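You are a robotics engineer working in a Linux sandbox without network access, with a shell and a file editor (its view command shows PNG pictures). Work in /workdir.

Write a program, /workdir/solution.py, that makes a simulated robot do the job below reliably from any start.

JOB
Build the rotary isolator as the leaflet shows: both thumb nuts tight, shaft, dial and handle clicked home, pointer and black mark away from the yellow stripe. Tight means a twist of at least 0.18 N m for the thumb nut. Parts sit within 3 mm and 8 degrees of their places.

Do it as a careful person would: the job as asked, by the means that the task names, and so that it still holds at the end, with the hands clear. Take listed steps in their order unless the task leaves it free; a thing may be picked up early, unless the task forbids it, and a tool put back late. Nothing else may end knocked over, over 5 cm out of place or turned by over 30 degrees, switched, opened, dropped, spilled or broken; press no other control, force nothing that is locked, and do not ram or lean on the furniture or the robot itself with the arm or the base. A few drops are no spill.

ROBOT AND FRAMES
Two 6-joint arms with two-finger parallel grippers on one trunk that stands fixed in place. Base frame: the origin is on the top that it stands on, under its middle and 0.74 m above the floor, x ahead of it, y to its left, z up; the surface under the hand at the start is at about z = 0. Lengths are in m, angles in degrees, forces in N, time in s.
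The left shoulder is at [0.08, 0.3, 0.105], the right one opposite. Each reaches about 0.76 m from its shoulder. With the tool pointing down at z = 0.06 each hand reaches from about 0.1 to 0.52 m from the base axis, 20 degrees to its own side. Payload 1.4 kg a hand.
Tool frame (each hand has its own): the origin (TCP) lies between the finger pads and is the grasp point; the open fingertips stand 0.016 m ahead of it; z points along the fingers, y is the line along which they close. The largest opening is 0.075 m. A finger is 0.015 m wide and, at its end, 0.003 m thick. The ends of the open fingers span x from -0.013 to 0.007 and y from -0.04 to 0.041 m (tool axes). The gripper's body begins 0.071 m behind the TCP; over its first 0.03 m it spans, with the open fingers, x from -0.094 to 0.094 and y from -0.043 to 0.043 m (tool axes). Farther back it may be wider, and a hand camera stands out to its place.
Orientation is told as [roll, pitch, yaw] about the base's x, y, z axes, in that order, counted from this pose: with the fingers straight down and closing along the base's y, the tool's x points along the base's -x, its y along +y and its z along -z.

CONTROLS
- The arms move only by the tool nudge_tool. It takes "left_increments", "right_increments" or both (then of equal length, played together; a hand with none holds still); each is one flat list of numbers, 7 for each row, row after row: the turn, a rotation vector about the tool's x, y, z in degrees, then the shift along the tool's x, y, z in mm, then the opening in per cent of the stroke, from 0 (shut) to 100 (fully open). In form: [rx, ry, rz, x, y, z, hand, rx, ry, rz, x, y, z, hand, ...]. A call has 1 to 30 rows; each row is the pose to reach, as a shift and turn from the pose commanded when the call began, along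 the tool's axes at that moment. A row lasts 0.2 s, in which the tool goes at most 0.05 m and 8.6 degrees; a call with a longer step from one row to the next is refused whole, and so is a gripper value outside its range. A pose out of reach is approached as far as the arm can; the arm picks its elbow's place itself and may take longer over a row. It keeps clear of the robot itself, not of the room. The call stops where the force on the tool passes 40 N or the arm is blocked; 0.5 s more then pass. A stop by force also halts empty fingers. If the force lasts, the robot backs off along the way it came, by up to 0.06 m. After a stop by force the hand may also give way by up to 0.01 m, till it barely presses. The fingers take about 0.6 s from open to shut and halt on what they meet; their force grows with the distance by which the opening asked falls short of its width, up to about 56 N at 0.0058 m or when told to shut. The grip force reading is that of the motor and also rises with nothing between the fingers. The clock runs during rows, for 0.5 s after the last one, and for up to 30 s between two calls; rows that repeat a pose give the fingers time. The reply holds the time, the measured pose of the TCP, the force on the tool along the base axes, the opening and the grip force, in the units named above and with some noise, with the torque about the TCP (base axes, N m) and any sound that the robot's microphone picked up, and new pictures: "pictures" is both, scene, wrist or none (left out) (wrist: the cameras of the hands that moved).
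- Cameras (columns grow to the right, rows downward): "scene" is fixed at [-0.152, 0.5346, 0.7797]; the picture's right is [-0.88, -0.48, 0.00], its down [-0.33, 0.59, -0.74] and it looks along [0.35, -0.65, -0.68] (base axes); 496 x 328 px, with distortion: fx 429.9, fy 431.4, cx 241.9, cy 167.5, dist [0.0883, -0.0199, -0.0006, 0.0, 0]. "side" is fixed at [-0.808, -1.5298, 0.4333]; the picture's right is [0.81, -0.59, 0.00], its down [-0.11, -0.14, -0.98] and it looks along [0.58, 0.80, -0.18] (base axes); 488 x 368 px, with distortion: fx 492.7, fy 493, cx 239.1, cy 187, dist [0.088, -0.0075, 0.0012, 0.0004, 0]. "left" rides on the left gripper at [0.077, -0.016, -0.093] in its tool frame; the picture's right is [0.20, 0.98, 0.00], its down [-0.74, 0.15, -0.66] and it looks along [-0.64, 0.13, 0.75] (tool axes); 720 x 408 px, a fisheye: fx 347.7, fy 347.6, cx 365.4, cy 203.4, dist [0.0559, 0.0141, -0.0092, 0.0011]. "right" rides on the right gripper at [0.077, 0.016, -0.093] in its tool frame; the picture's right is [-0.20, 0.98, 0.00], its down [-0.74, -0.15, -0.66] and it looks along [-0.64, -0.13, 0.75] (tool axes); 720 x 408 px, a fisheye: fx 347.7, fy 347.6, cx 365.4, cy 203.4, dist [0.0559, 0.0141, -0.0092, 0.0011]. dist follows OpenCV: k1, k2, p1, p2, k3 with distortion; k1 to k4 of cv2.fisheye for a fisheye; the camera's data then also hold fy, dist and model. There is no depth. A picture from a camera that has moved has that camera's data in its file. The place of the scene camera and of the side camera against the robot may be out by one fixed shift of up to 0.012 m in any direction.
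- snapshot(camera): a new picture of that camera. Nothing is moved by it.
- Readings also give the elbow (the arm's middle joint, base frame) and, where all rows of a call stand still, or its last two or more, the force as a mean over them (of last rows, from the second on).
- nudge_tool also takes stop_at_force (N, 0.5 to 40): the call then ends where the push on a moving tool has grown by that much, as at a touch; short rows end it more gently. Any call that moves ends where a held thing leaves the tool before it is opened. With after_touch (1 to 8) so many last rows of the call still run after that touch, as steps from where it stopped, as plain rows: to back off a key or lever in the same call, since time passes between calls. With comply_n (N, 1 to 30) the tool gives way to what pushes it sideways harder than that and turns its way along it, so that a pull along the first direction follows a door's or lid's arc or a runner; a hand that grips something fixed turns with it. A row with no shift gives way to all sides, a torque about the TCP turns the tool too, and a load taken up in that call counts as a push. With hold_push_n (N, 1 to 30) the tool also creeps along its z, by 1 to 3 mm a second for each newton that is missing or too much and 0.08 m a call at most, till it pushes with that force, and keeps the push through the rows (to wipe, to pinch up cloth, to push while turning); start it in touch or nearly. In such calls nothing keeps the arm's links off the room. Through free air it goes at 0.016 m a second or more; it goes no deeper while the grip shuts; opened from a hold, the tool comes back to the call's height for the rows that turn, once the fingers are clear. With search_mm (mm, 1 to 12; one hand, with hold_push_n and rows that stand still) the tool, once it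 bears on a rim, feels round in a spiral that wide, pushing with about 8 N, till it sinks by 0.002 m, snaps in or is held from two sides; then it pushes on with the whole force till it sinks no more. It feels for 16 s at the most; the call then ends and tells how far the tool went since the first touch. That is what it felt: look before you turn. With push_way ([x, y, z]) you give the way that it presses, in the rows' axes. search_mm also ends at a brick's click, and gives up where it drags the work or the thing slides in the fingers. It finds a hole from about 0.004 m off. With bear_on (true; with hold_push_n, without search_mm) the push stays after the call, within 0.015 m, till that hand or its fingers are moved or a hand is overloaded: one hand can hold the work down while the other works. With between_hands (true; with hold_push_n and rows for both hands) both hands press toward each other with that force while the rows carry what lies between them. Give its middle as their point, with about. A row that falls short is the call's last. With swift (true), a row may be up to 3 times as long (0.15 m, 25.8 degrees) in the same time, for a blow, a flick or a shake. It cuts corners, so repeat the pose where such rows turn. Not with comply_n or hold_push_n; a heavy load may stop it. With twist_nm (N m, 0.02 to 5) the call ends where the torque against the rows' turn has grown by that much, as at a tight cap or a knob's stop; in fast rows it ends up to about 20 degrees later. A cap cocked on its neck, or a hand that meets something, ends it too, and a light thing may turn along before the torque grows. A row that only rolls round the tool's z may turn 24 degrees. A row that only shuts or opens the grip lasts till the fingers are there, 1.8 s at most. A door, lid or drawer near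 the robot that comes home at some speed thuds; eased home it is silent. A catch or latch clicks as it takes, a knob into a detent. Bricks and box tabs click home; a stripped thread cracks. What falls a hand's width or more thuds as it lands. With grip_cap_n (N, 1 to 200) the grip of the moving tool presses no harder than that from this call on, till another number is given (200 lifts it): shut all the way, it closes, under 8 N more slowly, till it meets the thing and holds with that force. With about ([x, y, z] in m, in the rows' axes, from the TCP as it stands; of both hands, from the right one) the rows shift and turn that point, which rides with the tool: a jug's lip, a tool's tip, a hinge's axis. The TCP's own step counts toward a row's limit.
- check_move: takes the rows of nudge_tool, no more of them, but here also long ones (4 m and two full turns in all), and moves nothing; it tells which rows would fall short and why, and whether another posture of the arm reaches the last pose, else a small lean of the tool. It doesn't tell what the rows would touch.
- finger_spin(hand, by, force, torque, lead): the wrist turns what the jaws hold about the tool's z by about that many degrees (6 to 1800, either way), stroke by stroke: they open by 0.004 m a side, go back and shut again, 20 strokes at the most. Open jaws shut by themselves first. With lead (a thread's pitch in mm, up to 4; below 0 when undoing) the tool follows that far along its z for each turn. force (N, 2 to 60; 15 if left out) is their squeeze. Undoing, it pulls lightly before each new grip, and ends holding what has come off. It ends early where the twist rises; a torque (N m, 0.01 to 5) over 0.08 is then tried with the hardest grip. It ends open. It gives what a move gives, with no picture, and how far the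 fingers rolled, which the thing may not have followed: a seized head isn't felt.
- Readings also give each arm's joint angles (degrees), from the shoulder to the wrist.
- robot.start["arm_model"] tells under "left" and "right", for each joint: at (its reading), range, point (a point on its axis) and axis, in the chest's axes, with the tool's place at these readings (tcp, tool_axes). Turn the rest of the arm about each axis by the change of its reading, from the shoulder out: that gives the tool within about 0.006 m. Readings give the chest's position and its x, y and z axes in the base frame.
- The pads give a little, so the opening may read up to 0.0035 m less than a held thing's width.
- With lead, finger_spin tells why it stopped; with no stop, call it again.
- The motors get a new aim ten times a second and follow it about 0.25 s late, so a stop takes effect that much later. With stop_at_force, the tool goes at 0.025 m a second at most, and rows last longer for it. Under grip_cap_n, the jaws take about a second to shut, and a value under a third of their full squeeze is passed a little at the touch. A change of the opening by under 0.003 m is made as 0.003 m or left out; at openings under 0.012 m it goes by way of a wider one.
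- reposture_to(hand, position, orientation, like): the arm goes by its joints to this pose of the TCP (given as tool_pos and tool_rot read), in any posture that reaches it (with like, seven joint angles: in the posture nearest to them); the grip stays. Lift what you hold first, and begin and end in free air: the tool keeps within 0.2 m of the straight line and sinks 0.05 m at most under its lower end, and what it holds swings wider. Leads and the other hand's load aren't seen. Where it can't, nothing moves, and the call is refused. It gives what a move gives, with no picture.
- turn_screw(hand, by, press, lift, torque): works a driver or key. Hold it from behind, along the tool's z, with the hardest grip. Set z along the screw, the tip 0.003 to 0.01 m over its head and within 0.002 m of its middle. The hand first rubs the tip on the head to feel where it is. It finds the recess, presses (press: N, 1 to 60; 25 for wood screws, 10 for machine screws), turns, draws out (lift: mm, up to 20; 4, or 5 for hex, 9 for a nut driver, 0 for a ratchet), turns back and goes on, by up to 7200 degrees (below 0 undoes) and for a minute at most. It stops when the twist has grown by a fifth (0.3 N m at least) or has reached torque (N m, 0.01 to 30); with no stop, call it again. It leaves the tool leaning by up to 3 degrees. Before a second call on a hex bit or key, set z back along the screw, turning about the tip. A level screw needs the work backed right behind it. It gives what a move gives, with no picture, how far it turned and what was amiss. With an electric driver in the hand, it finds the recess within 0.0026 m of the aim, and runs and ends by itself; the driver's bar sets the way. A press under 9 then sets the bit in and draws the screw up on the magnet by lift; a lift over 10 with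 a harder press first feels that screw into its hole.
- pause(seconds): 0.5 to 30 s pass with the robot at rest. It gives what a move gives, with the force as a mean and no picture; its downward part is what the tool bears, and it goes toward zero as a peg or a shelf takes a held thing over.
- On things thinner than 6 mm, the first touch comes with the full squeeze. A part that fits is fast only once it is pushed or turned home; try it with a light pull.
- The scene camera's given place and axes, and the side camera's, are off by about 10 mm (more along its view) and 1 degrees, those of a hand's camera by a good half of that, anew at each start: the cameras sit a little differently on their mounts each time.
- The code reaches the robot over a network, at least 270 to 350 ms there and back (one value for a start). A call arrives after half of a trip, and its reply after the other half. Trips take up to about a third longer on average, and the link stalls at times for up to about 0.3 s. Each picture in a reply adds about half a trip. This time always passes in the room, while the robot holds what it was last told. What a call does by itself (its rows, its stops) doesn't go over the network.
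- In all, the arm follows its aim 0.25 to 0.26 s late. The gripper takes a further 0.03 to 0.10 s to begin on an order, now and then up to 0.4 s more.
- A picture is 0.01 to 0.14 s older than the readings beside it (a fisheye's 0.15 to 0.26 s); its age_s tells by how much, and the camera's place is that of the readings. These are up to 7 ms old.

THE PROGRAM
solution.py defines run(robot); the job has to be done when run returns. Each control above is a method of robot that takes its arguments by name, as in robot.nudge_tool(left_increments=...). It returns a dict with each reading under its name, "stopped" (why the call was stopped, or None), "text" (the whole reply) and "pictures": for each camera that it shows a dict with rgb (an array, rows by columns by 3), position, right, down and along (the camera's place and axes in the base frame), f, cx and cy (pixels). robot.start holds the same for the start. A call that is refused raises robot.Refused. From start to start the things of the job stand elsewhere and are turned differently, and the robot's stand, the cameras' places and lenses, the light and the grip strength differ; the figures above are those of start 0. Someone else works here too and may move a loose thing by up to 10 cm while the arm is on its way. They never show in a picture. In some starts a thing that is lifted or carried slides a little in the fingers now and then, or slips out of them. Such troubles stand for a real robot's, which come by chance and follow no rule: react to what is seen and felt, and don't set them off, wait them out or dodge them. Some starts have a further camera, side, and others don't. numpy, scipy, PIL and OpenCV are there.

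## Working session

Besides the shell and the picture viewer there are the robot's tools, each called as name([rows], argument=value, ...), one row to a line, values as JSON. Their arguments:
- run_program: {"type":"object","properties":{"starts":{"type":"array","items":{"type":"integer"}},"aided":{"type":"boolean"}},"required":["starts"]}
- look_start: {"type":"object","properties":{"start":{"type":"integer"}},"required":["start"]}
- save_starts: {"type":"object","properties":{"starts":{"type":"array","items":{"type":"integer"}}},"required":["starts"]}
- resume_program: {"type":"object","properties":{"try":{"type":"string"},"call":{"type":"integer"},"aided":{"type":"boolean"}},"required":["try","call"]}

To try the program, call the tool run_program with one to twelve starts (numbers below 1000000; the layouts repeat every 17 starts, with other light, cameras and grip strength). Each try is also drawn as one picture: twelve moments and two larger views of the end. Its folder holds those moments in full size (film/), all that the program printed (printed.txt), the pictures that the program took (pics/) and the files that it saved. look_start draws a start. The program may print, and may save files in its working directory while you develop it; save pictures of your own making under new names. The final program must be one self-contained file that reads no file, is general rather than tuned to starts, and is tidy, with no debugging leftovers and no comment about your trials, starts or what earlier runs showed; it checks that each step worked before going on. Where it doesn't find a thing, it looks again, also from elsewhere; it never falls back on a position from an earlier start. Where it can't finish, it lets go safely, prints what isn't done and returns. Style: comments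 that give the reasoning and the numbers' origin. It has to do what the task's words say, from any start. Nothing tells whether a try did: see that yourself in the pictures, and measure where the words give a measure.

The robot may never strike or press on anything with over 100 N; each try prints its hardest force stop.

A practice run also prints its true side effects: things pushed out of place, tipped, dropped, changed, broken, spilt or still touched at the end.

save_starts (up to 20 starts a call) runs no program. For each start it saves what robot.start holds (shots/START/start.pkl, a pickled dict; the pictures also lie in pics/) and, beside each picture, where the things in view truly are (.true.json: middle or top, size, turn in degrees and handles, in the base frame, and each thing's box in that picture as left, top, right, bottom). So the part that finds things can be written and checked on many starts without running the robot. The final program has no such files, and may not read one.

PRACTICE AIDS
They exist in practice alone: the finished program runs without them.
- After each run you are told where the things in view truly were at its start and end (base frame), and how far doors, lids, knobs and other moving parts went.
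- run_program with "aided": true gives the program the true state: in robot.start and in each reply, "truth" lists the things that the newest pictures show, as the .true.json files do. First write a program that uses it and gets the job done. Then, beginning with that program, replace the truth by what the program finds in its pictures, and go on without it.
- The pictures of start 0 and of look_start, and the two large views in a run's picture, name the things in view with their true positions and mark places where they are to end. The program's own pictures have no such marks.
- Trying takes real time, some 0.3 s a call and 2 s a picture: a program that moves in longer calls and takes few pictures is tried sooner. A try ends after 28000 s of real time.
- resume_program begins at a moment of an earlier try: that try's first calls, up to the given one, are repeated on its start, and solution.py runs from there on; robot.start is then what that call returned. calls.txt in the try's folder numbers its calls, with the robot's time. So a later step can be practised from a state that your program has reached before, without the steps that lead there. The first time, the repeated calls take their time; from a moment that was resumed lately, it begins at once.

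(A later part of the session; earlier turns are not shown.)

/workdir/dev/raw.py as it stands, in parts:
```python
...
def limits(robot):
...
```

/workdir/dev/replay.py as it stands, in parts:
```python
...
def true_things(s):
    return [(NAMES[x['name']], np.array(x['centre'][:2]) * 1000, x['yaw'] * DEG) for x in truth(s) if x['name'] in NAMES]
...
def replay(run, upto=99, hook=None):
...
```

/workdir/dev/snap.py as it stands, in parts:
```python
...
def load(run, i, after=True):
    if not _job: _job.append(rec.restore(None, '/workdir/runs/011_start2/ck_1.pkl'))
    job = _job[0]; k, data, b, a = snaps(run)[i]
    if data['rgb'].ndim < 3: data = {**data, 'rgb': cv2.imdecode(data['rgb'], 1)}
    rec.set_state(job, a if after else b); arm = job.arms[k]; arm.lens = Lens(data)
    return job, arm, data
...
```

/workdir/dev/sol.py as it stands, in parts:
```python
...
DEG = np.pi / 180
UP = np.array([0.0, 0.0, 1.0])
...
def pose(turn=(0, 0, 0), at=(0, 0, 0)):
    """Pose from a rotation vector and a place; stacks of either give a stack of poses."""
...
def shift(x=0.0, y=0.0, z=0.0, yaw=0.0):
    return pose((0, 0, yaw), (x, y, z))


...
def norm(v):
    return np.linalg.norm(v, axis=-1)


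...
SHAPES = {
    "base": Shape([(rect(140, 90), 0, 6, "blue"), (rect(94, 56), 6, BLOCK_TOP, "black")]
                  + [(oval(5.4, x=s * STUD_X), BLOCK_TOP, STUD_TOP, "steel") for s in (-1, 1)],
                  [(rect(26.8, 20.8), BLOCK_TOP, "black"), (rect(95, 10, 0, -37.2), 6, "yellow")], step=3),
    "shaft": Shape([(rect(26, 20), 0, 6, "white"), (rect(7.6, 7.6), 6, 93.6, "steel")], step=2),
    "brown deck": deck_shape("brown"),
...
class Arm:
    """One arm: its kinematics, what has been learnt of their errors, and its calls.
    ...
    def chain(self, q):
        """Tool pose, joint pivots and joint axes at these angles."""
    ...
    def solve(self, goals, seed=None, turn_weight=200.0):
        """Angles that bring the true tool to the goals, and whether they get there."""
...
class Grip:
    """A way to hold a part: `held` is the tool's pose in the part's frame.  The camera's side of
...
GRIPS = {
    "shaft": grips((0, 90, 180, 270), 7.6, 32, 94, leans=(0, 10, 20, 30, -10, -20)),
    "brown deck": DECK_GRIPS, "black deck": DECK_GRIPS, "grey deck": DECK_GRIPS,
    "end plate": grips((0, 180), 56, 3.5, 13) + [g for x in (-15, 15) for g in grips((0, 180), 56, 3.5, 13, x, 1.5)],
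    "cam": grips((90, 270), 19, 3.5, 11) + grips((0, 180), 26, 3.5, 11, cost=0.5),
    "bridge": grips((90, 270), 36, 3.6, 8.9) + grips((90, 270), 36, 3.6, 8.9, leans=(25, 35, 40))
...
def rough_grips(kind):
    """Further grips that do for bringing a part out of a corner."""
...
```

run_program(starts=[32])

```text
start 32: the program ran to its end; ended at 297 s after 553 calls; force stops 0; side effects: none; picture: runs/031_start32/film.png
truly, at the start (base frame, m): contact deck middle [0.46, 0.237, 0.008], turned -14.0 degrees; contact bridge middle [0.199, -0.142, 0.005], turned 37.0 degrees; switch cam middle [0.421, -0.126, 0.006], turned 31.0 degrees; contact deck middle [0.377, 0.386, 0.008], turned 159.0 degrees; contact bridge middle [0.301, -0.388, 0.005], turned 131.0 degrees; switch cam middle [0.251, 0.085, 0.006], turned 123.0 degrees; contact deck middle [0.152, -0.056, 0.008], turned -85.0 degrees; contact bridge middle [0.127, -0.358, 0.005], turned 66.0 degrees; switch cam middle [0.111, -0.175, 0.006], turned -113.0 degrees; end plate middle [0.145, 0.161, 0.007], turned 90.0 degrees; square shaft middle [0.374, -0.016, 0.047], turned -86.0 degrees; thumb nut middle [0.246, -0.228, 0.007], turned 165.0 degrees; thumb nut middle [0.265, -0.171, 0.007], turned -143.0 degrees; dial plate middle [0.358, -0.255, 0.012], turned 10.0 degrees; switch handle middle [0.211, -0.379, 0.015], turned 40.0 degrees; leaflet middle [0.562, -0.101, 0.133], turned -91.0 degrees
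truly, at the end (base frame, m): contact deck middle [0.46, 0.237, 0.008], turned -14.0 degrees; contact bridge middle [0.199, -0.142, 0.005], turned 37.0 degrees; switch cam middle [0.421, -0.126, 0.006], turned 31.0 degrees; contact deck middle [0.377, 0.386, 0.008], turned 159.0 degrees; contact bridge middle [0.301, -0.388, 0.005], turned 131.0 degrees; switch cam middle [0.251, 0.085, 0.006], turned 123.0 degrees; contact deck middle [0.152, -0.056, 0.008], turned -85.0 degrees; contact bridge middle [0.127, -0.358, 0.005], turned 66.0 degrees; switch cam middle [0.111, -0.175, 0.006], turned -113.0 degrees; end plate middle [0.145, 0.161, 0.007], turned 90.0 degrees; square shaft middle [0.374, -0.016, 0.047], turned -86.0 degrees; thumb nut middle [0.246, -0.228, 0.007], turned 165.0 degrees; thumb nut middle [0.265, -0.171, 0.007], turned -143.0 degrees; dial plate middle [0.358, -0.255, 0.012], turned 10.0 degrees; switch handle middle [0.211, -0.379, 0.015], turned 40.0 degrees; leaflet middle [0.562, -0.101, 0.133], turned -91.0 degrees
550
```

```bash
cd /workdir/dev; export OMP_NUM_THREADS=1; timeout 500 python lim7.py 2 3 2 > /tmp/a & timeout 500 python lim5.py 4 3 1 > /tmp/b; wait; cat /tmp/a /tmp/b
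```

```text
1185.6315281659283 [ 1.62  4.54 10.41]
[[-19. -79.  51.]
 [-60. -77.  53.]]
[[ -7.  -2.  -6.  24.]
 [ -7.  -4. -61.  39.]
 [-74.  20. -65.  19.]]
[[64. 43. 36.]
 [70. 20. 35.]]
[49. 96.  9. 37.]
[[ 4 26  0 73 20 10 71 29 25]
 [ 0  0  0 19  0  1 17  0  1]
 [ 4  8  0  0  7 15  0 20  8]
 [59 20  1  0 80 29  1 68 29]]
645 30 1702
1015.4172513617832 [ 1.37  4.31 10.05]
[[  61.   15. -100.   21.]
 [ -54.   20.  -53.   19.]
 [ -11.   -3.  -80.   43.]
 [ -67.    2.  -83.   44.]
 [  -5.   -2.   -3.   15.]
 [ -10.   -4.  -57.   32.]
 [ -75.   20.  -62.   11.]] [-0. 50. 40. 44. 97.  5. 22. 42.  7. 72. 46. 33. -5.  0. -0.]
[[ 0  0  0  0  0  0  0  0  0  0]
 [ 0  0 24 13  0 47 18  1 43 13]
 [ 2  0 47 11  0 43 24  0 42 24]
 [ 0 15  3 14 73 37 10 70 44 27]]
```

```bash
cd /workdir/dev; cat > lim8.py <<'EOF'
import pickle, itertools, replay
from sol import *
class R: start = pickle.load(open('/workdir/runs/031_start32/limits.pkl', 'rb'))[0]
arms = [Arm(R, 'right'), Arm(R, 'left')]
def seg(p, a, b):
    u = (b - a)[:, None]; p = p - a[:, None]; return norm(p - u * np.clip((p * u).sum(-1, keepdims=True) / ((u * u).sum(-1, keepdims=True) + 1e-9), 0, 1))
def model(arm, q, o):
    tool, piv, ax = arm.chain(q); o = np.broadcast_to(o, len(q))
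    H = np.array([[*arm.mount[:3, 3], 22], [-11, 0, -80, 43], [-67, 0, -83, 44]]); F = np.array([[-5, -2, -3, 15], [-10, -4, -57, 32], [-75, 20, -62, 11.]])
    pts = [np.broadcast_to(H[:, :3], (len(o), 3, 3))] + [(F[:, :3] + o[:, None, None] * [0, .5, 0]) * [1, s, 1] for s in (1, -1)]
    P = np.einsum('nij,nkj->nki', tool[:, :3, :3], np.concatenate(pts, 1)) + tool[:, None, :3, 3]; r = np.r_[H[:, 3], F[:, 3], F[:, 3]]
    fw = (piv[:, 1] - piv[:, 0]) * [1, 1, 0]; fw /= norm(fw)[:, None]; c = arm.shoulder + fw * 44 + UP * 97
    e = np.abs(P - arm.shoulder + 100 * UP) - [7, 72, 146]; box = norm(np.maximum(e, 0)) + np.minimum(e.max(-1), 0) - 33
    return (np.stack([norm(P - c[:, None]) - 25, seg(P, piv[:, 1], piv[:, 2]) - 42, box], 1) - r).min((1, 2))
if __name__ == '__main__':
  for s in range(17):
    for kinds, p, yaw in replay.true_things(s):
        arm = arms[int(p[1] > 0)]; kind = kinds[0]; d = p - arm.shoulder[:2]
        if kind == 'base' or np.hypot(max(abs(d[0]) - 36, 0), max(abs(d[1]) - 100, 0)) > 50: continue
        at = shift(*p, yaw=yaw); shape = SHAPES[kind]; res = []
        G = GRIPS[kind] + rough_grips(kind)
        for name, tools, os in (('now', np.array([g.tool for g in G]), np.array([g.opening for g in G])),):
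            q, ok = arm.solve(at @ tools); q2, ok2 = arm.solve(at @ tools @ shift(z=-25)); g = np.where(ok & ok2, np.minimum(model(arm, q, os), model(arm, q2, os)), -99); res.append(f'{name} {g.max():.0f}')
        if shape.radius < 35:
          for rolls in ((0,), (-25, -15, 15, 25)):
            T, O, K = [], [], []
            for h, lean, roll, x in itertools.product(range(0, 360, 15), (-35, -25, -15, 0, 20, 40), rolls, (0, 6)):
                w = np.ptp(shape.corners[:, :2] @ [-np.sin(h * DEG), np.cos(h * DEG)])
                T.append(shift(z=5, yaw=h * DEG) @ shift(x) @ pose((roll * DEG, 0, 0)) @ shift(z=-5) @ Grip(0, 0, lean, 0, 3.5, 9, 0).held); O.append(w + 10); K.append((h, lean, roll, x))
            T, O = at @ np.array(T), np.array(O); q, ok = arm.solve(T); q2, ok2 = arm.solve(T @ shift(z=-25))
            g = np.where(ok & ok2, np.minimum(model(arm, q, O), model(arm, q2, O)), -99); res.append(f'| {g.max():.0f} {K[g.argmax()]} o={O[g.argmax()]:.0f}')
        print(s, kind, p.round(), round(yaw / DEG), *res)
EOF
python lim8.py
```

```text
1 brown deck [  -6. -199.] 61 now 17
2 cam [ 106. -200.] -140 now 18 | 12 (0, -35, 0, 0) o=36 | 12 (0, -35, 15, 0) o=36
2 cam [ 145. -350.] -179 now 17 | 20 (285, -35, 0, 0) o=29 | 38 (15, -35, -25, 0) o=36
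3 bridge [ 138. -369.] -13 now 23 | 11 (225, -25, 0, 0) o=42 | 34 (195, -35, -25, 0) o=28
4 bridge [ 121. -393.] -1 now 21 | 13 (195, -35, 0, 0) o=28 | 21 (150, -35, -25, 0) o=36
8 cam [ 142. -214.] 173 now 40 | 36 (0, -35, 0, 0) o=36 | 39 (15, -35, 15, 0) o=36
10 brown deck [ 42. 156.] 161 now 26
10 handle [ 130. -375.] 80 now 14 | 10 (135, -35, 0, 0) o=48 | 28 (90, -35, -25, 0) o=48
10 nut [ 144. -229.] -54 now 34 | 32 (225, -35, 0, 0) o=35 | 40 (240, -35, 25, 0) o=36
11 bridge [  73. -171.] -80 now 32 | 21 (345, -35, 0, 0) o=28 | 21 (345, -35, 15, 0) o=28
13 bridge [ 134. -344.] -58 now 11 | 10 (165, -35, 0, 0) o=28 | 25 (255, -35, -25, 0) o=47
13 end plate [ 135. -179.] -75 now 46
14 cam [ 111. -432.] -8 now 33 | 31 (105, -35, 0, 0) o=29 | 37 (135, -35, -25, 0) o=33
15 bridge [ 127. -358.] 66 now 7 | 1 (150, -25, 0, 0) o=36 | 21 (120, -35, -25, 0) o=46
15 cam [ 111. -175.] -113 now 34 | 33 (345, -35, 0, 0) o=36 | 33 (345, -35, 15, 0) o=36
```

```bash
cd /workdir; ls; ls dev dev/src; wc -l dev/src/*.py; cat dev/cfg.json; cat dev/build.sh; cat dev/drive.py
```

```text
dev
pics
runs
shots
solution.py
start0
v
dev:
__pycache__
baseM.pkl
build.sh
cal.pkl
calfit.py
calmodel.py
cfg.json
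deckV.pkl
dimfit.py
drive.py
ds.py
ds2.py
ds3.py
ds4.py
ed.py
ex.py
exps.py
fake.py
fingfit.py
fingfit2.py
fitparts.py
kin.py
lg.sh
lg2.sh
lim.py
lim2.py
lim3.py
lim4.py
lim5.py
lim6.py
lim7.py
lim8.py
m0.py
mont.py
raw.py
rec.py
replay.py
rp.sh
show.py
snap.py
sol.py
src
t1.py
t10.py
t11.py
t12.py
t13.py
t14.py
t15.py
t16.py
t17.py
t18.py
t19.py
t2.py
t20.py
t21.py
t22.py
t23.py
t24.py
t25.py
t3.py
t4.py
t5.py
t6.py
t7.py
t8.py
t9.py
truth.py
vis.py
walls.py

dev/src:
a_maths.py
b_shapes.py
c_arm.py
d_picture.py
e_world.py
f_moves.py
g_hands.py
h_job.py
i_nuts.py
j_run.py
    91 dev/src/a_maths.py
   227 dev/src/b_shapes.py
   192 dev/src/c_arm.py
   234 dev/src/d_picture.py
   398 dev/src/e_world.py
   319 dev/src/f_moves.py
   289 dev/src/g_hands.py
   197 dev/src/h_job.py
   102 dev/src/i_nuts.py
    66 dev/src/j_run.py
  2115 total
{"raw":"limits"}
#!/bin/bash
cd /workdir/dev; cat src/*.py > sol.py
"""development driver: optional resume from a checkpoint, optional last step"""
import json, traceback, resource, time, rec
from sol import *
def run(robot):
    cfg = json.load(open('/workdir/dev/cfg.json')); R = rec.Rec(robot); rec.record_snaps(); t0 = time.time()
    job = None
    if cfg.get('raw'):
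        import raw; return getattr(raw, cfg['raw'])(robot)
    try:
        if cfg.get('ck'):
            job = rec.restore(R, '/workdir/runs/' + cfg['ck']); job.__class__ = Job
            for new, old in zip(leaflet_steps(), job.steps): old.__dict__.update({k: v for k, v in new.__dict__.items() if k != 'thing'})
            for t in job.things: t.shape = SHAPES[t.kind]
        else:
            job = Job(R); job.explore(); job.done = 0; rec.checkpoint(job, 'e')
            if job.missing() or job.leaflet is None: print('missing', [t.kind for t in job.missing()], job.leaflet is None)
        if cfg.get('exp'):
            import exps; getattr(exps, cfg['exp'])(job, R)
        else:
            for step in job.steps[job.done:cfg.get('until', 99)]:
                job.carry_out(step); job.done += 1; rec.checkpoint(job, f'{job.done}')
    except Trouble as e: print('STOP', e)
    except Exception: print(traceback.format_exc()[-700:])
    try:
        if job and not cfg.get('exp'): job.wind_up()
    except Exception: print(traceback.format_exc()[-700:])
    R.save(); print('done', getattr(job, 'done', None), 'cpu', round(time.process_time()), 'wall', round(time.time() - t0), 'MB', resource.getrusage(0).ru_maxrss >> 10)
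```

```bash
cd /workdir/dev/src; cat a_maths.py b_shapes.py c_arm.py
```

```text
"""Build the rotary isolator of the leaflet."""
import itertools

import cv2
import numpy as np
from scipy.spatial import ConvexHull, cKDTree
from scipy.spatial.transform import Rotation

# Lengths are millimetres and angles radians; the robot's units are met only at its calls.
DEG = np.pi / 180
UP = np.array([0.0, 0.0, 1.0])
FINGERS_DOWN = np.diag([-1.0, 1.0, -1.0])       # the tool's axes at roll = pitch = yaw = 0
LOT = 250                                       # poses that are worked on at once


# --------------------------------------------------------------------------- poses (4 x 4)

def pose(turn=(0, 0, 0), at=(0, 0, 0)):
    """Pose from a rotation vector and a place; stacks of either give a stack of poses."""
    turn, at = np.broadcast_arrays(np.asarray(turn, float), np.asarray(at, float))
    out = np.zeros(turn.shape[:-1] + (4, 4))
    out[..., :3, :3] = Rotation.from_rotvec(turn.reshape(-1, 3).copy()).as_matrix().reshape(turn.shape + (3,))
    out[..., :3, 3], out[..., 3, 3] = at, 1
    return out


def frame(axes, at):
    """Pose from three nearly square axes (columns) and a place."""
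    u, _, v = np.linalg.svd(axes)
    out = pose(at=at)
    out[:3, :3] = u @ v
    return out


def shift(x=0.0, y=0.0, z=0.0, yaw=0.0):
    return pose((0, 0, yaw), (x, y, z))


def twist(v):
    """Pose from six numbers: shift, then rotation vector."""
    return pose(v[..., 3:], v[..., :3])


def untwist(m):
    turn = Rotation.from_matrix(m[..., :3, :3].reshape(-1, 3, 3)).as_rotvec()
    return np.concatenate([m[..., :3, 3], turn.reshape(m.shape[:-2] + (3,))], -1)


def invert(m):
    out = np.zeros_like(m)
    out[..., :3, :3] = np.swapaxes(m[..., :3, :3], -1, -2)
    out[..., :3, 3] = -(out[..., :3, :3] @ m[..., :3, 3:])[..., 0]
    out[..., 3, 3] = 1
    return out


def place(m, points):
    """The points carried by a pose, or by each of a stack of poses."""
    return points @ np.swapaxes(m[..., :3, :3], -1, -2) + m[..., None, :3, 3]


def skew(a):
    return np.array([[0, -a[2], a[1]], [a[2], 0, -a[0]], [-a[1], a[0], 0.0]])


def adjoint(m):
    """Turns a small twist in the frame m into the same motion told in m's parent."""
    r = m[:3, :3]
    return np.block([[r, skew(m[:3, 3]) @ r], [np.zeros((3, 3)), r]])


def norm(v):
    return np.linalg.norm(v, axis=-1)


def yaw_of(m):
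    return np.arctan2(m[..., 1, 0], m[..., 0, 0])


def wrap(angle, period=2 * np.pi):
    return (angle + period / 2) % period - period / 2


def in_lots(function, stack, size=LOT):
    """A function of a long stack, worked out lot by lot to spare memory."""
    return np.concatenate([function(stack[i:i + size]) for i in range(0, len(stack), size)])


def spreads(mm, degrees):
    """Six standard deviations of a pose; each argument is one number or three."""
    return np.r_[np.ones(3) * mm, np.ones(3) * degrees * DEG]


# --------------------------------------------------------------------------- shapes

class Solids:
    """A union of convex solids, each the hull of its corners."""

    def __init__(self, corner_sets):
        self.corner_sets = [np.asarray(c, float) for c in corner_sets]
        planes = [np.unique(ConvexHull(c).equations.round(6), axis=0) for c in self.corner_sets]
        self.first = np.cumsum([0] + [len(p) for p in planes[:-1]])
        self.normals, self.offsets = np.vstack(planes)[:, :3], np.vstack(planes)[:, 3]
        self.corners = np.vstack(self.corner_sets)
        self.middle = (self.corners.min(0) + self.corners.max(0)) / 2
        self.radius = norm(self.corners - self.middle).max()

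    def distance(self, points):
        """Distance to the nearest solid, below 0 inside; near edges it errs on the small side."""
        above = (points @ self.normals.T + self.offsets).astype(np.float32)
        return np.maximum.reduceat(above, self.first, axis=-1).min(-1)

    def hides(self, eye, points, grow=-0.1):
        """Whether the line from the eye to each point runs through a solid."""
        rate = (points - eye) @ self.normals.T
        rate[rate == 0] = 1e-12
        cut = (grow - self.offsets - self.normals @ eye) / rate
        enters = np.maximum.reduceat(np.where(rate < 0, cut, 0), self.first, axis=1)
        leaves = np.minimum.reduceat(np.where(rate > 0, cut, 1), self.first, axis=1)
        return ((enters < leaves) & (enters < 1) & (leaves > 0)).any(1)


def rect(width, depth, x=0.0, y=0.0):
    return np.array([[-width, -depth], [width, -depth], [width, depth], [-width, depth]]) / 2 + [x, y]


def oval(width, depth=None, x=0.0, y=0.0, sides=16):
    a = np.arange(sides) * 2 * np.pi / sides
    return np.c_[np.cos(a) * width / 2 + x, np.sin(a) * (depth or width) / 2 + y]


def raised(outline, *heights):
    return np.vstack([np.c_[outline, np.full(len(outline), z)] for z in heights])


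def outward(outline):
    side = np.roll(outline, -1, 0) - outline
    return np.c_[side[:, 1], -side[:, 0], np.zeros(len(side))] / norm(side)[:, None]


def inset(outline, points):
    """How far each point lies inside a convex outline, seen from above."""
    normals = outward(outline)[:, :2]
    return ((normals * outline).sum(1) - points[:, :2] @ normals.T).min(1)


def along(a, b, step):
    n = max(1, int(norm(b - a) / step + 0.437))
    return a + (np.arange(n)[:, None] + 0.5) / n * (b - a)


class Shape(Solids):
    """A part as upright prisms (outline, foot, top, colour) with flat marks (outline, height,
    colour) on their upper faces; a mark without colour is a hole.  It is sampled into edge
    points, which a pose is fitted to, and into coloured skin points, which tell parts apart."""

    def __init__(self, prisms, marks=(), step=2.5, holes_below=()):
        super().__init__([raised(outline, foot, top) for outline, foot, top, _ in prisms])
        self.sample_edges(prisms, marks, holes_below, step)
        self.sample_skin(prisms, marks, holes_below, step)
        _, one_per_cell = np.unique((self.points / 4).round(), axis=0, return_index=True)
        self.hull_points = self.points[one_per_cell]
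        self.top = self.corners[:, 2].max()
        wider = (self.corners[:, None, :2] + oval(16, sides=8)).reshape(-1, 2)
        wider = wider[ConvexHull(wider).vertices]
        self.ring = raised(np.vstack([along(a, b, 4) for a, b in zip(wider, np.roll(wider, 1, 0))]), 0)

    def sample_edges(self, prisms, marks, holes_below, step):
        lines = []                                  # from, to, the normals of the two faces
        for outline, foot, top, _ in prisms:
            low, high, normals = raised(outline, foot), raised(outline, top), outward(outline)
            for i in range(len(outline)):
                lines += [(high[i - 1], high[i], UP, normals[i - 1]),
                          (low[i - 1], low[i], -UP, normals[i - 1]),
                          (low[i], high[i], normals[i - 1], normals[i])]
        for outline, z, side in [m[:2] + (UP,) for m in marks] + [h + (-UP,) for h in holes_below]:
            ring = raised(outline, z)
            lines += [(ring[i - 1], ring[i], side, side) for i in range(len(ring))]
        rows = [(p, (b - a) / norm(b - a), n1, n2) for a, b, n1, n2 in lines for p in along(a, b, step)]
        points, ways, n1, n2 = map(np.array, zip(*rows))
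        # An edge of a prism is none of the part where a neighbour covers it or carries its face on.
        one, other, both = (self.distance(points + 0.1 * v) < 0 for v in (n1 - n2, n2 - n1, n1 + n2))
        keep = ~((one != other) & ~both | one & other & both) | (n1 == n2).all(1)
        self.points, self.ways, self.faces = points[keep], ways[keep], (n1[keep], n2[keep])
        self.rounded = ((n1 * n2).sum(1) > 0.8)[keep] & (np.abs(self.ways[:, 2]) > 0.5)

    def sample_skin(self, prisms, marks, holes_below, step):
        def fill(outline, z, pitch, margin):
            low, high = outline.min(0), outline.max(0)
            xs, ys = (along(low[k:k + 1], high[k:k + 1], pitch)[:, 0] for k in (0, 1))
            grid = raised(np.array(list(itertools.product(xs, ys))), z)
            return grid[inset(outline, grid) > margin]

        patches = []                                # points, normal, colour, whether it is a mark
        for outline, foot, top, colour in prisms:
            patches += [(fill(outline, top, 2 * step, 0.7), UP, colour, False),
                        (fill(outline, foot, 2 * step, 0.7), -UP, colour, False)]
            heights = along(np.array([foot]), np.array([top]), 2 * step)[:, 0]
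            for i, normal in enumerate(outward(outline)):
                side = along(outline[i], outline[(i + 1) % len(outline)], 2 * step)
                patches.append((raised(side, *heights), normal, colour, False))
        rows = []
        for points, normal, colour, _ in patches:
            bare = self.distance(points + 0.1 * normal) > 0
            for outline, z, *_ in list(marks) + list(holes_below):
                bare &= (points[:, 2] != z) | (inset(outline, points) < -0.7)
            rows += [(p, normal, colour, False) for p in points[bare]]
        for outline, z, colour in marks:
            if colour:
                pitch = max(1.5, np.ptp(outline, axis=0).prod() ** 0.5 / 4)
                rows += [(p, UP, colour, True) for p in fill(outline, z, pitch, 0.6)]
        self.skin, self.skin_normals, self.skin_colours, self.marked = map(np.array, zip(*rows))

    def edges_seen_from(self, eye):
        """Edge points in view; the seams of a rounded side count only as its outline."""
        one, other = (((eye - self.points) * n).sum(1) > 0 for n in self.faces)
        index = np.flatnonzero(np.where(self.rounded, one != other, one | other))
        return index[~self.hides(eye, self.points[index])]

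    def skin_seen_from(self, eye):
        sight = eye - self.skin
        index = np.flatnonzero((sight * self.skin_normals).sum(1) > 0.3 * norm(sight))
        return index[~self.hides(eye, self.skin[index])]


# Each part's origin is the middle of its foot; its -y side faces the yellow stripe when it is
# built in.  The sizes were measured in close pictures of the parts.
STUD_X, STUD_TOP, BLOCK_TOP = 38.0, 83.0, 16.0
DECK_HEIGHT, DECK_FLOOR, SLOT_Y = 16.0, 4.0, -20.0


def frame_walls(width, depth, wall, y, foot, top, colour):
    return ([(rect(width, wall, 0, y + s * (depth - wall) / 2), foot, top, colour) for s in (-1, 1)]
            + [(rect(wall, depth - 2 * wall, s * (width - wall) / 2, y), foot, top, colour) for s in (-1, 1)])


def deck_shape(colour):
    blocks = [(rect(19, 56, s * 37.5), DECK_FLOOR, DECK_HEIGHT, colour) for s in (-1, 1)]
    holes = [oval(7.1, x=-STUD_X), oval(7.1, x=STUD_X), oval(12)]
    return Shape([(rect(94, 56), 0, DECK_FLOOR, colour)] + blocks
                 + frame_walls(40, 13.5, 1.5, SLOT_Y, DECK_FLOOR, DECK_FLOOR + 3, colour),
                 [(holes[0], DECK_HEIGHT, None), (holes[1], DECK_HEIGHT, None), (holes[2], DECK_FLOOR, None)]
                 + [(rect(7, 9, s * 24.5, SLOT_Y), DECK_FLOOR, "copper") for s in (-1, 1)],
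                 holes_below=[(h, 0) for h in holes])


def plate_shape():
    holes = [oval(6.9, x=-STUD_X), oval(6.9, x=STUD_X), oval(11.8)]
    ribs = [(rect(44, 4, 0, s * 26), 5, 13, "white") for s in (-1, 1)]
    return Shape([(rect(94, 56), 0, 5, "white")] + ribs + frame_walls(30, 30, 2.5, 0, 5, 9.7, "white"),
                 [(h, 5, None) for h in holes], holes_below=[(h, 0) for h in holes])


SHAPES = {
    "base": Shape([(rect(140, 90), 0, 6, "blue"), (rect(94, 56), 6, BLOCK_TOP, "black")]
                  + [(oval(5.4, x=s * STUD_X), BLOCK_TOP, STUD_TOP, "steel") for s in (-1, 1)],
                  [(rect(26.8, 20.8), BLOCK_TOP, "black"), (rect(95, 10, 0, -37.2), 6, "yellow")], step=3),
    "shaft": Shape([(rect(26, 20), 0, 6, "white"), (rect(7.6, 7.6), 6, 93.6, "steel")], step=2),
    "brown deck": deck_shape("brown"),
    "black deck": deck_shape("black"),
    "grey deck": deck_shape("grey"),
    "cam": Shape([(oval(19, 26, sides=28), 0, 11, "white")],
                 [(rect(8.4, 8.4), 11, None)] + [(rect(4, 5, 0, s * 9.4), 11, "red") for s in (-1, 1)],
                 step=1.3, holes_below=[(rect(8.4, 8.4), 0)]),
    "bridge": Shape([(rect(36, 8.9), 0, 8.9, "copper")],
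                    [(oval(6, x=s * 13.4, sides=10), 8.9, "rivet") for s in (-1, 1)], step=1.3),
    "end plate": plate_shape(),
    "nut": Shape([(oval(26, sides=12), 3, 13, "black"), (oval(12, sides=12), 0, 3, "brass")],
                 [(oval(6.5), 13, None)], step=1.3),
    "dial": Shape([(rect(56, 56), 15.5, 24, "orange"), (rect(24, 24), 0, 15.5, "orange")],
                  [(oval(12), 24, None), (rect(8, 8, 0, 24), 24, "ink")], step=2),
    "handle": Shape([(oval(38, sides=32), 0, 12, "red"),
                     (np.array([[-6, -19], [6, -19], [6, 11.5], [0, 19.5], [-6, 11.5]]), 12, 29, "red")],
                    [(np.array([[-3.8, 4], [3.8, 4], [0, 18]]), 29, "white")], step=1.5),
}

# The gripper in the tool's frame, from the robot's description and pictures of the hand.  A
# finger is a wedge that widens to -x and thickens outward; its y counts from its pad.
TIP_Z = 16.0
STROKE = 75.0
FINGER_SECTIONS = [raised(np.array([[back, pad], [front, pad], [front, outer], [back, outer]]), z)
                   for z, back, front, pad, outer in ((TIP_Z + 0.5, -7, 5.5, 0, 3), (-11, -30.5, 6, 0, 8),
                                                      (-35, -53, 6.3, 1, 18), (-50, -74, 6.5, 1.5, 24),
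                                                      (-58, -94, 6.5, 1.5, 25), (-71, -94, 6.5, 1.5, 25))]
FINGER = Solids([np.vstack(pair) for pair in zip(FINGER_SECTIONS, FINGER_SECTIONS[1:])])
HAND_BODY = Solids([raised(rect(102, 86, -43), -101, -71),          # rails
                    raised(rect(80, 76, -43), -200, -101),          # motor
                    raised(rect(80, 40, 35), -135, -105),           # the camera's bracket
                    raised(rect(36, 68, 84), -122, -84)])           # the camera, of either hand


def wire(solids, step):
    """Points on the edges of four-sided solids."""
    pairs = [(i, (i + 1) % 4 + 4 * (i // 4)) for i in range(8)] + [(i, i + 4) for i in range(4)]
    return np.vstack([solids.corners] + [along(c[i], c[j], step) for c in solids.corner_sets
                                         for i, j in pairs if norm(c[i] - c[j]) > step])


FINGER_POINTS, BODY_POINTS = np.unique(wire(FINGER, 11), axis=0), wire(HAND_BODY, 30)


def hand_points(opening):
    finger = FINGER_POINTS + [0, opening / 2, 0]
    return np.vstack([finger, finger * [1, -1, 1], BODY_POINTS])


def hand_distance(points, opening):
    """Distance of points (tool frame) from the gripper."""
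    folded = points.copy()
    folded[..., 1] = np.abs(points[..., 1]) - opening / 2
    return np.minimum(FINGER.distance(folded), HAND_BODY.distance(points))


def fingers_hide(eye, points, opening, grow):
    """Whether a finger stands between the eye and each point (tool frame)."""
    root = [0, opening / 2, 0]
    return np.any([FINGER.hides(eye * side - root, points * side - root, grow)
                   for side in ([1, 1, 1], [1, -1, 1])], axis=0)


# --------------------------------------------------------------------------- arms

JOINTS = [0, 1, 3, 4, 5, 6]                     # the third of the seven readings is no joint
ROW_MM, ROW_TURN = 36.0, 7.5 * DEG              # a row may take 50 mm and 8.6 degrees
JOINT_MARGIN = 1.5 * DEG
STICTION = np.array([0.02, 0.18, 0.09, 0.25, 0.17, 0.28]) * DEG     # how far behind its aim a joint stays


class Arm:
    """One arm: its kinematics, what has been learnt of their errors, and its calls.

    `q` always means joint angles as the motors read them.  The true joints differ from them by
    offsets and by sag under gravity, and the arm's foot is shifted and tilted: these are its 6, 4
    and 6 `errors`.  `rest` is what that model leaves over near the present posture, and `mount`
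    is the true place of the camera on the hand."""

    def __init__(self, robot, side):
        self.robot, self.side = robot, side
        start, model = robot.start, robot.start["arm_model"][side]
        chest = frame(np.array(start["chest axes"]).T, np.array(start["chest position"]) * 1000)
        self.home = np.array(model["at"])[JOINTS] * DEG
        self.low, self.high = (np.array(model["range"])[JOINTS] * DEG + [JOINT_MARGIN, -JOINT_MARGIN]).T
        self.pivots = place(chest, np.array(model["point"])[JOINTS] * 1000)
        self.axes = np.array(model["axis"])[JOINTS] @ chest[:3, :3].T
        self.axes /= norm(self.axes)[:, None]
        self.home_tool = chest @ frame(np.array(model["tool_axes"]).T, np.array(model["tcp"]) * 1000)
        self.shoulder = self.pivots[0] * [1, 1, 0]
        self.errors, self.rest = np.zeros(16), pose()
        self.command, self.held, self.width, self.slack, self.heard = 100.0, None, 0.0, np.zeros(6), ""
        self.note(start)
        camera = start["pictures"][side]
        axes = np.c_[camera["right"], camera["down"], camera["along"]]
        self.mount = invert(self.read) @ frame(axes, np.array(camera["position"]) * 1000)
        self.lens, self.q_looked = Lens(camera), self.q

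    # ---- kinematics; all of it takes stacks of postures

    def chain(self, q):
        """Tool pose, joint pivots and joint axes at these angles."""
        angle = np.asarray(q) - self.home
        m = np.broadcast_to(np.eye(4), angle.shape[:-1] + (4, 4))
        pivots, axes = [], []
        for i, (pivot, axis) in enumerate(zip(self.pivots, self.axes)):
            pivots.append(m[..., :3, :3] @ pivot + m[..., :3, 3])
            axes.append(m[..., :3, :3] @ axis)
            k = np.zeros((4, 4))
            k[:3, :3], k[:3, 3] = skew(axis), np.cross(pivot, axis)
            a = angle[..., i, None, None]
            m = m @ (np.eye(4) + np.sin(a) * k + (1 - np.cos(a)) * (k @ k))
        return m @ self.home_tool, np.stack(pivots, -2), np.stack(axes, -2)

    def loads(self, q):
        """Rough gravity torques (N m) on joints 2 to 5, for links of 0.7 to 1.3 kg."""
        tool, pivots, axes = self.chain(q)
        weights = [((pivots[..., 1, :] + pivots[..., 2, :]) / 2, 0.013, 1),
                   ((pivots[..., 2, :] + pivots[..., 3, :]) / 2, 0.010, 2),
                   (pivots[..., 4, :], 0.007, 3), ((pivots[..., 5, :] + tool[..., :3, 3]) / 2, 0.007, 5)]
        return np.stack([sum(w * (np.cross(UP, c - pivots[..., j, :]) * axes[..., j, :]).sum(-1)
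                             for c, w, link in weights if link >= j) for j in range(1, 5)], -1)

    def true_joints(self, q):
        out = q + self.errors[:6]
        out[..., 1:5] += self.errors[6:10] * self.loads(q)
        return out

    @property
    def foot(self):
        return pose(at=self.shoulder) @ twist(self.errors[10:]) @ pose(at=-self.shoulder)

    def tool_at(self, q):
        return self.foot @ self.chain(self.true_joints(q))[0] @ self.rest

    def sensitivity(self):
        """How the true tool pose (a twist in its own frame) depends on `errors`."""
        tool, pivots, axes = self.chain(self.true_joints(self.q))
        rates = np.c_[np.cross(axes, tool[:3, 3] - pivots) @ tool[:3, :3], axes @ tool[:3, :3]].T
        return np.c_[rates, rates[:, 1:5] * self.loads(self.q), adjoint(invert(tool) @ pose(at=self.shoulder))]

    def descend_on(self, goals, q, rounds, low=-np.inf, high=np.inf, turn_weight=200.0):
        """Damped Newton steps on the plain chain; returns the angles and what is still missing."""
        weight = np.r_[1, 1, 1, [turn_weight] * 3]
        for _ in range(rounds):
            tool, pivots, axes = self.chain(q)
            miss = untwist(goals @ invert(tool))
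            miss[..., :3] = goals[..., :3, 3] - tool[..., :3, 3]
            miss *= weight
            if np.abs(miss).max() < 0.02:
                break
            rates = np.concatenate([np.cross(axes, tool[..., None, :3, 3] - pivots), axes], -1) * weight
            pull = (rates @ miss[..., None])[..., 0]
            rates = rates * ~((q <= low) & (pull < 0) | (q >= high) & (pull > 0))[..., None]
            normal = rates @ np.swapaxes(rates, -1, -2) + 10 * np.eye(6)
            step = np.linalg.solve(normal, rates @ miss[..., None])[..., 0]
            q = np.clip(q + step * np.minimum(1, 0.5 / (np.abs(step).max(-1, keepdims=True) + 1e-9)), low, high)
        return q, norm(miss)

    def solve(self, goals, seed=None, turn_weight=200.0):
        """Angles that bring the true tool to the goals, and whether they get there."""
        goals = invert(self.foot) @ goals @ invert(self.rest)
        if seed is None:
            wrist = place(goals, np.array([[-43.0, 0, -150]]))[..., 0, :] - self.shoulder
            q = np.broadcast_to(self.home, goals.shape[:-2] + (6,)).copy()
            bearing, mirror = np.arctan2(wrist[..., 1], wrist[..., 0]), np.sign(self.axes[0, 2])
            q[..., 0] = mirror * bearing
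            q[..., 5] = mirror * wrap(bearing - np.arctan2(-goals[..., 0, 1], goals[..., 1, 1]))
            q = self.descend_on(goals, q, 8)[0]
        else:
            q = np.broadcast_to(seed, goals.shape[:-2] + (6,))
        for rounds in (6, 3):
            off = self.true_joints(q) - q
            q, miss = self.descend_on(goals, np.clip(q, self.low, self.high) + off, rounds,
                                      self.low + off, self.high + off, turn_weight)
            q = q - off
        return q, miss < 0.5

    @property
    def tool(self):
        return self.tool_at(self.q)

    # ---- calls

    def note(self, reply):
        """Take over the readings of a reply."""
        def get(name):
            return np.array(reply[f"{self.side}_{name}"], float)

        turn = Rotation.from_euler("xyz", get("tool_rot"), degrees=True).as_matrix()
        self.read = frame(turn @ FINGERS_DOWN, get("tool_pos") * 1000)
        # The pose is told more finely than the angles, so these are refined to match it.
        self.q = self.descend_on(self.read, get("joint angles")[JOINTS] * DEG, 4)[0]
        self.aim = self.read
        self.opening, self.force = float(get("width")) * 1000, get("contact_force")
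        self.reply = reply
        self.heard += " ".join(line for line in reply.get("text", "").splitlines() if "heard" in line)

    def rows(self, poses):
        steps = untwist(invert(self.aim) @ poses)
        for last, turn in zip(steps[:, 3:], steps[1:, 3:]):
            if norm(turn - last) > np.pi:       # go on past half a turn rather than flip over
                turn *= 1 - 2 * np.pi / norm(turn)
        return np.c_[steps[:, 3:] / DEG, steps[:, :3], np.full(len(steps), self.command)]

    def play(self, path, still=0, picture=False, pressing=False, opening=None, at_row=None, **options):
        """Run through the postures, a row each, then stand for `still` rows.  The fingers go to
        the `opening`, if any, `at_row` or else at the end.  Returns whether all rows ran.  Rows count
        from the pose last commanded, which is taken to be the one measured: that works off
        friction and sag.  Only while `pressing` do the two differ."""
        poses, before = self.chain(np.vstack([path] + [path[-1:]] * still))[0], self.q
        commands = np.full(len(poses), self.command)
        if opening is not None:
            commands[len(path) if at_row is None else at_row:] = min(100.0, 100 * opening / STROKE)
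        while len(poses):
            # Rotation vectors stretch as they grow; a new call begins before a step gets too long.
            rows = self.rows(poses[:30])
            far = norm(np.diff(rows[:, :3], axis=0, prepend=0)) > (25 if options.get("swift") else 8.5)
            count = max(1, far.argmax()) if far.any() else len(far)
            rows[:count, 6], self.command = commands[:count], commands[count - 1]
            now, poses, commands = poses[:count], poses[count:], commands[count:]
            arguments = {f"{self.side}_increments": rows[:count].round(3).ravel().tolist(), **options}
            if picture and not len(poses):
                arguments["pictures"] = "wrist"
            self.note(self.robot.nudge_tool(**arguments))
            if self.reply["stopped"]:
                return False
            if pressing or len(poses):
                self.aim = now[-1]
        moved = np.abs(self.q - before) > 0.04 * DEG
        last = path[-1] - (path[-2] if len(path) > 1 else before)
        self.slack = np.where(moved, np.sign(last) * STICTION, (self.slack + path[-1] - before).clip(-STICTION, STICTION))
        return True

    def eased(self, q):
        """What to ask for so that the joints, with their friction, stop at q."""
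        way = q - self.q
        return q + (np.abs(way) > 0.04 * DEG) * (np.sign(way) * STICTION - self.slack)

    def between(self, a, b, pace=1.0):
        """Postures from a (left out) to b, evenly spaced and no more than a row apart."""
        fine = self.chain(np.linspace(a, b, 9))[0]
        steps = untwist(invert(fine[:-1]) @ fine[1:])
        rows = 8 * max(norm(steps[:, :3]).max() / ROW_MM, norm(steps[:, 3:]).max() / ROW_TURN) / pace
        return np.linspace(a, b, int(rows) + 2)[1:]

    def line(self, goal, step):
        """Postures on the straight way of the true tool to the goal, or None if out of reach."""
        tool = self.tool
        way = untwist(invert(tool) @ goal)
        count = int(max(norm(way[:3]) / step, norm(way[3:]) / ROW_TURN)) + 1
        path, reached = self.solve(tool @ twist(np.linspace(0 * way, way, count + 1)[1:]), self.q)
        return path if reached.all() else None
```

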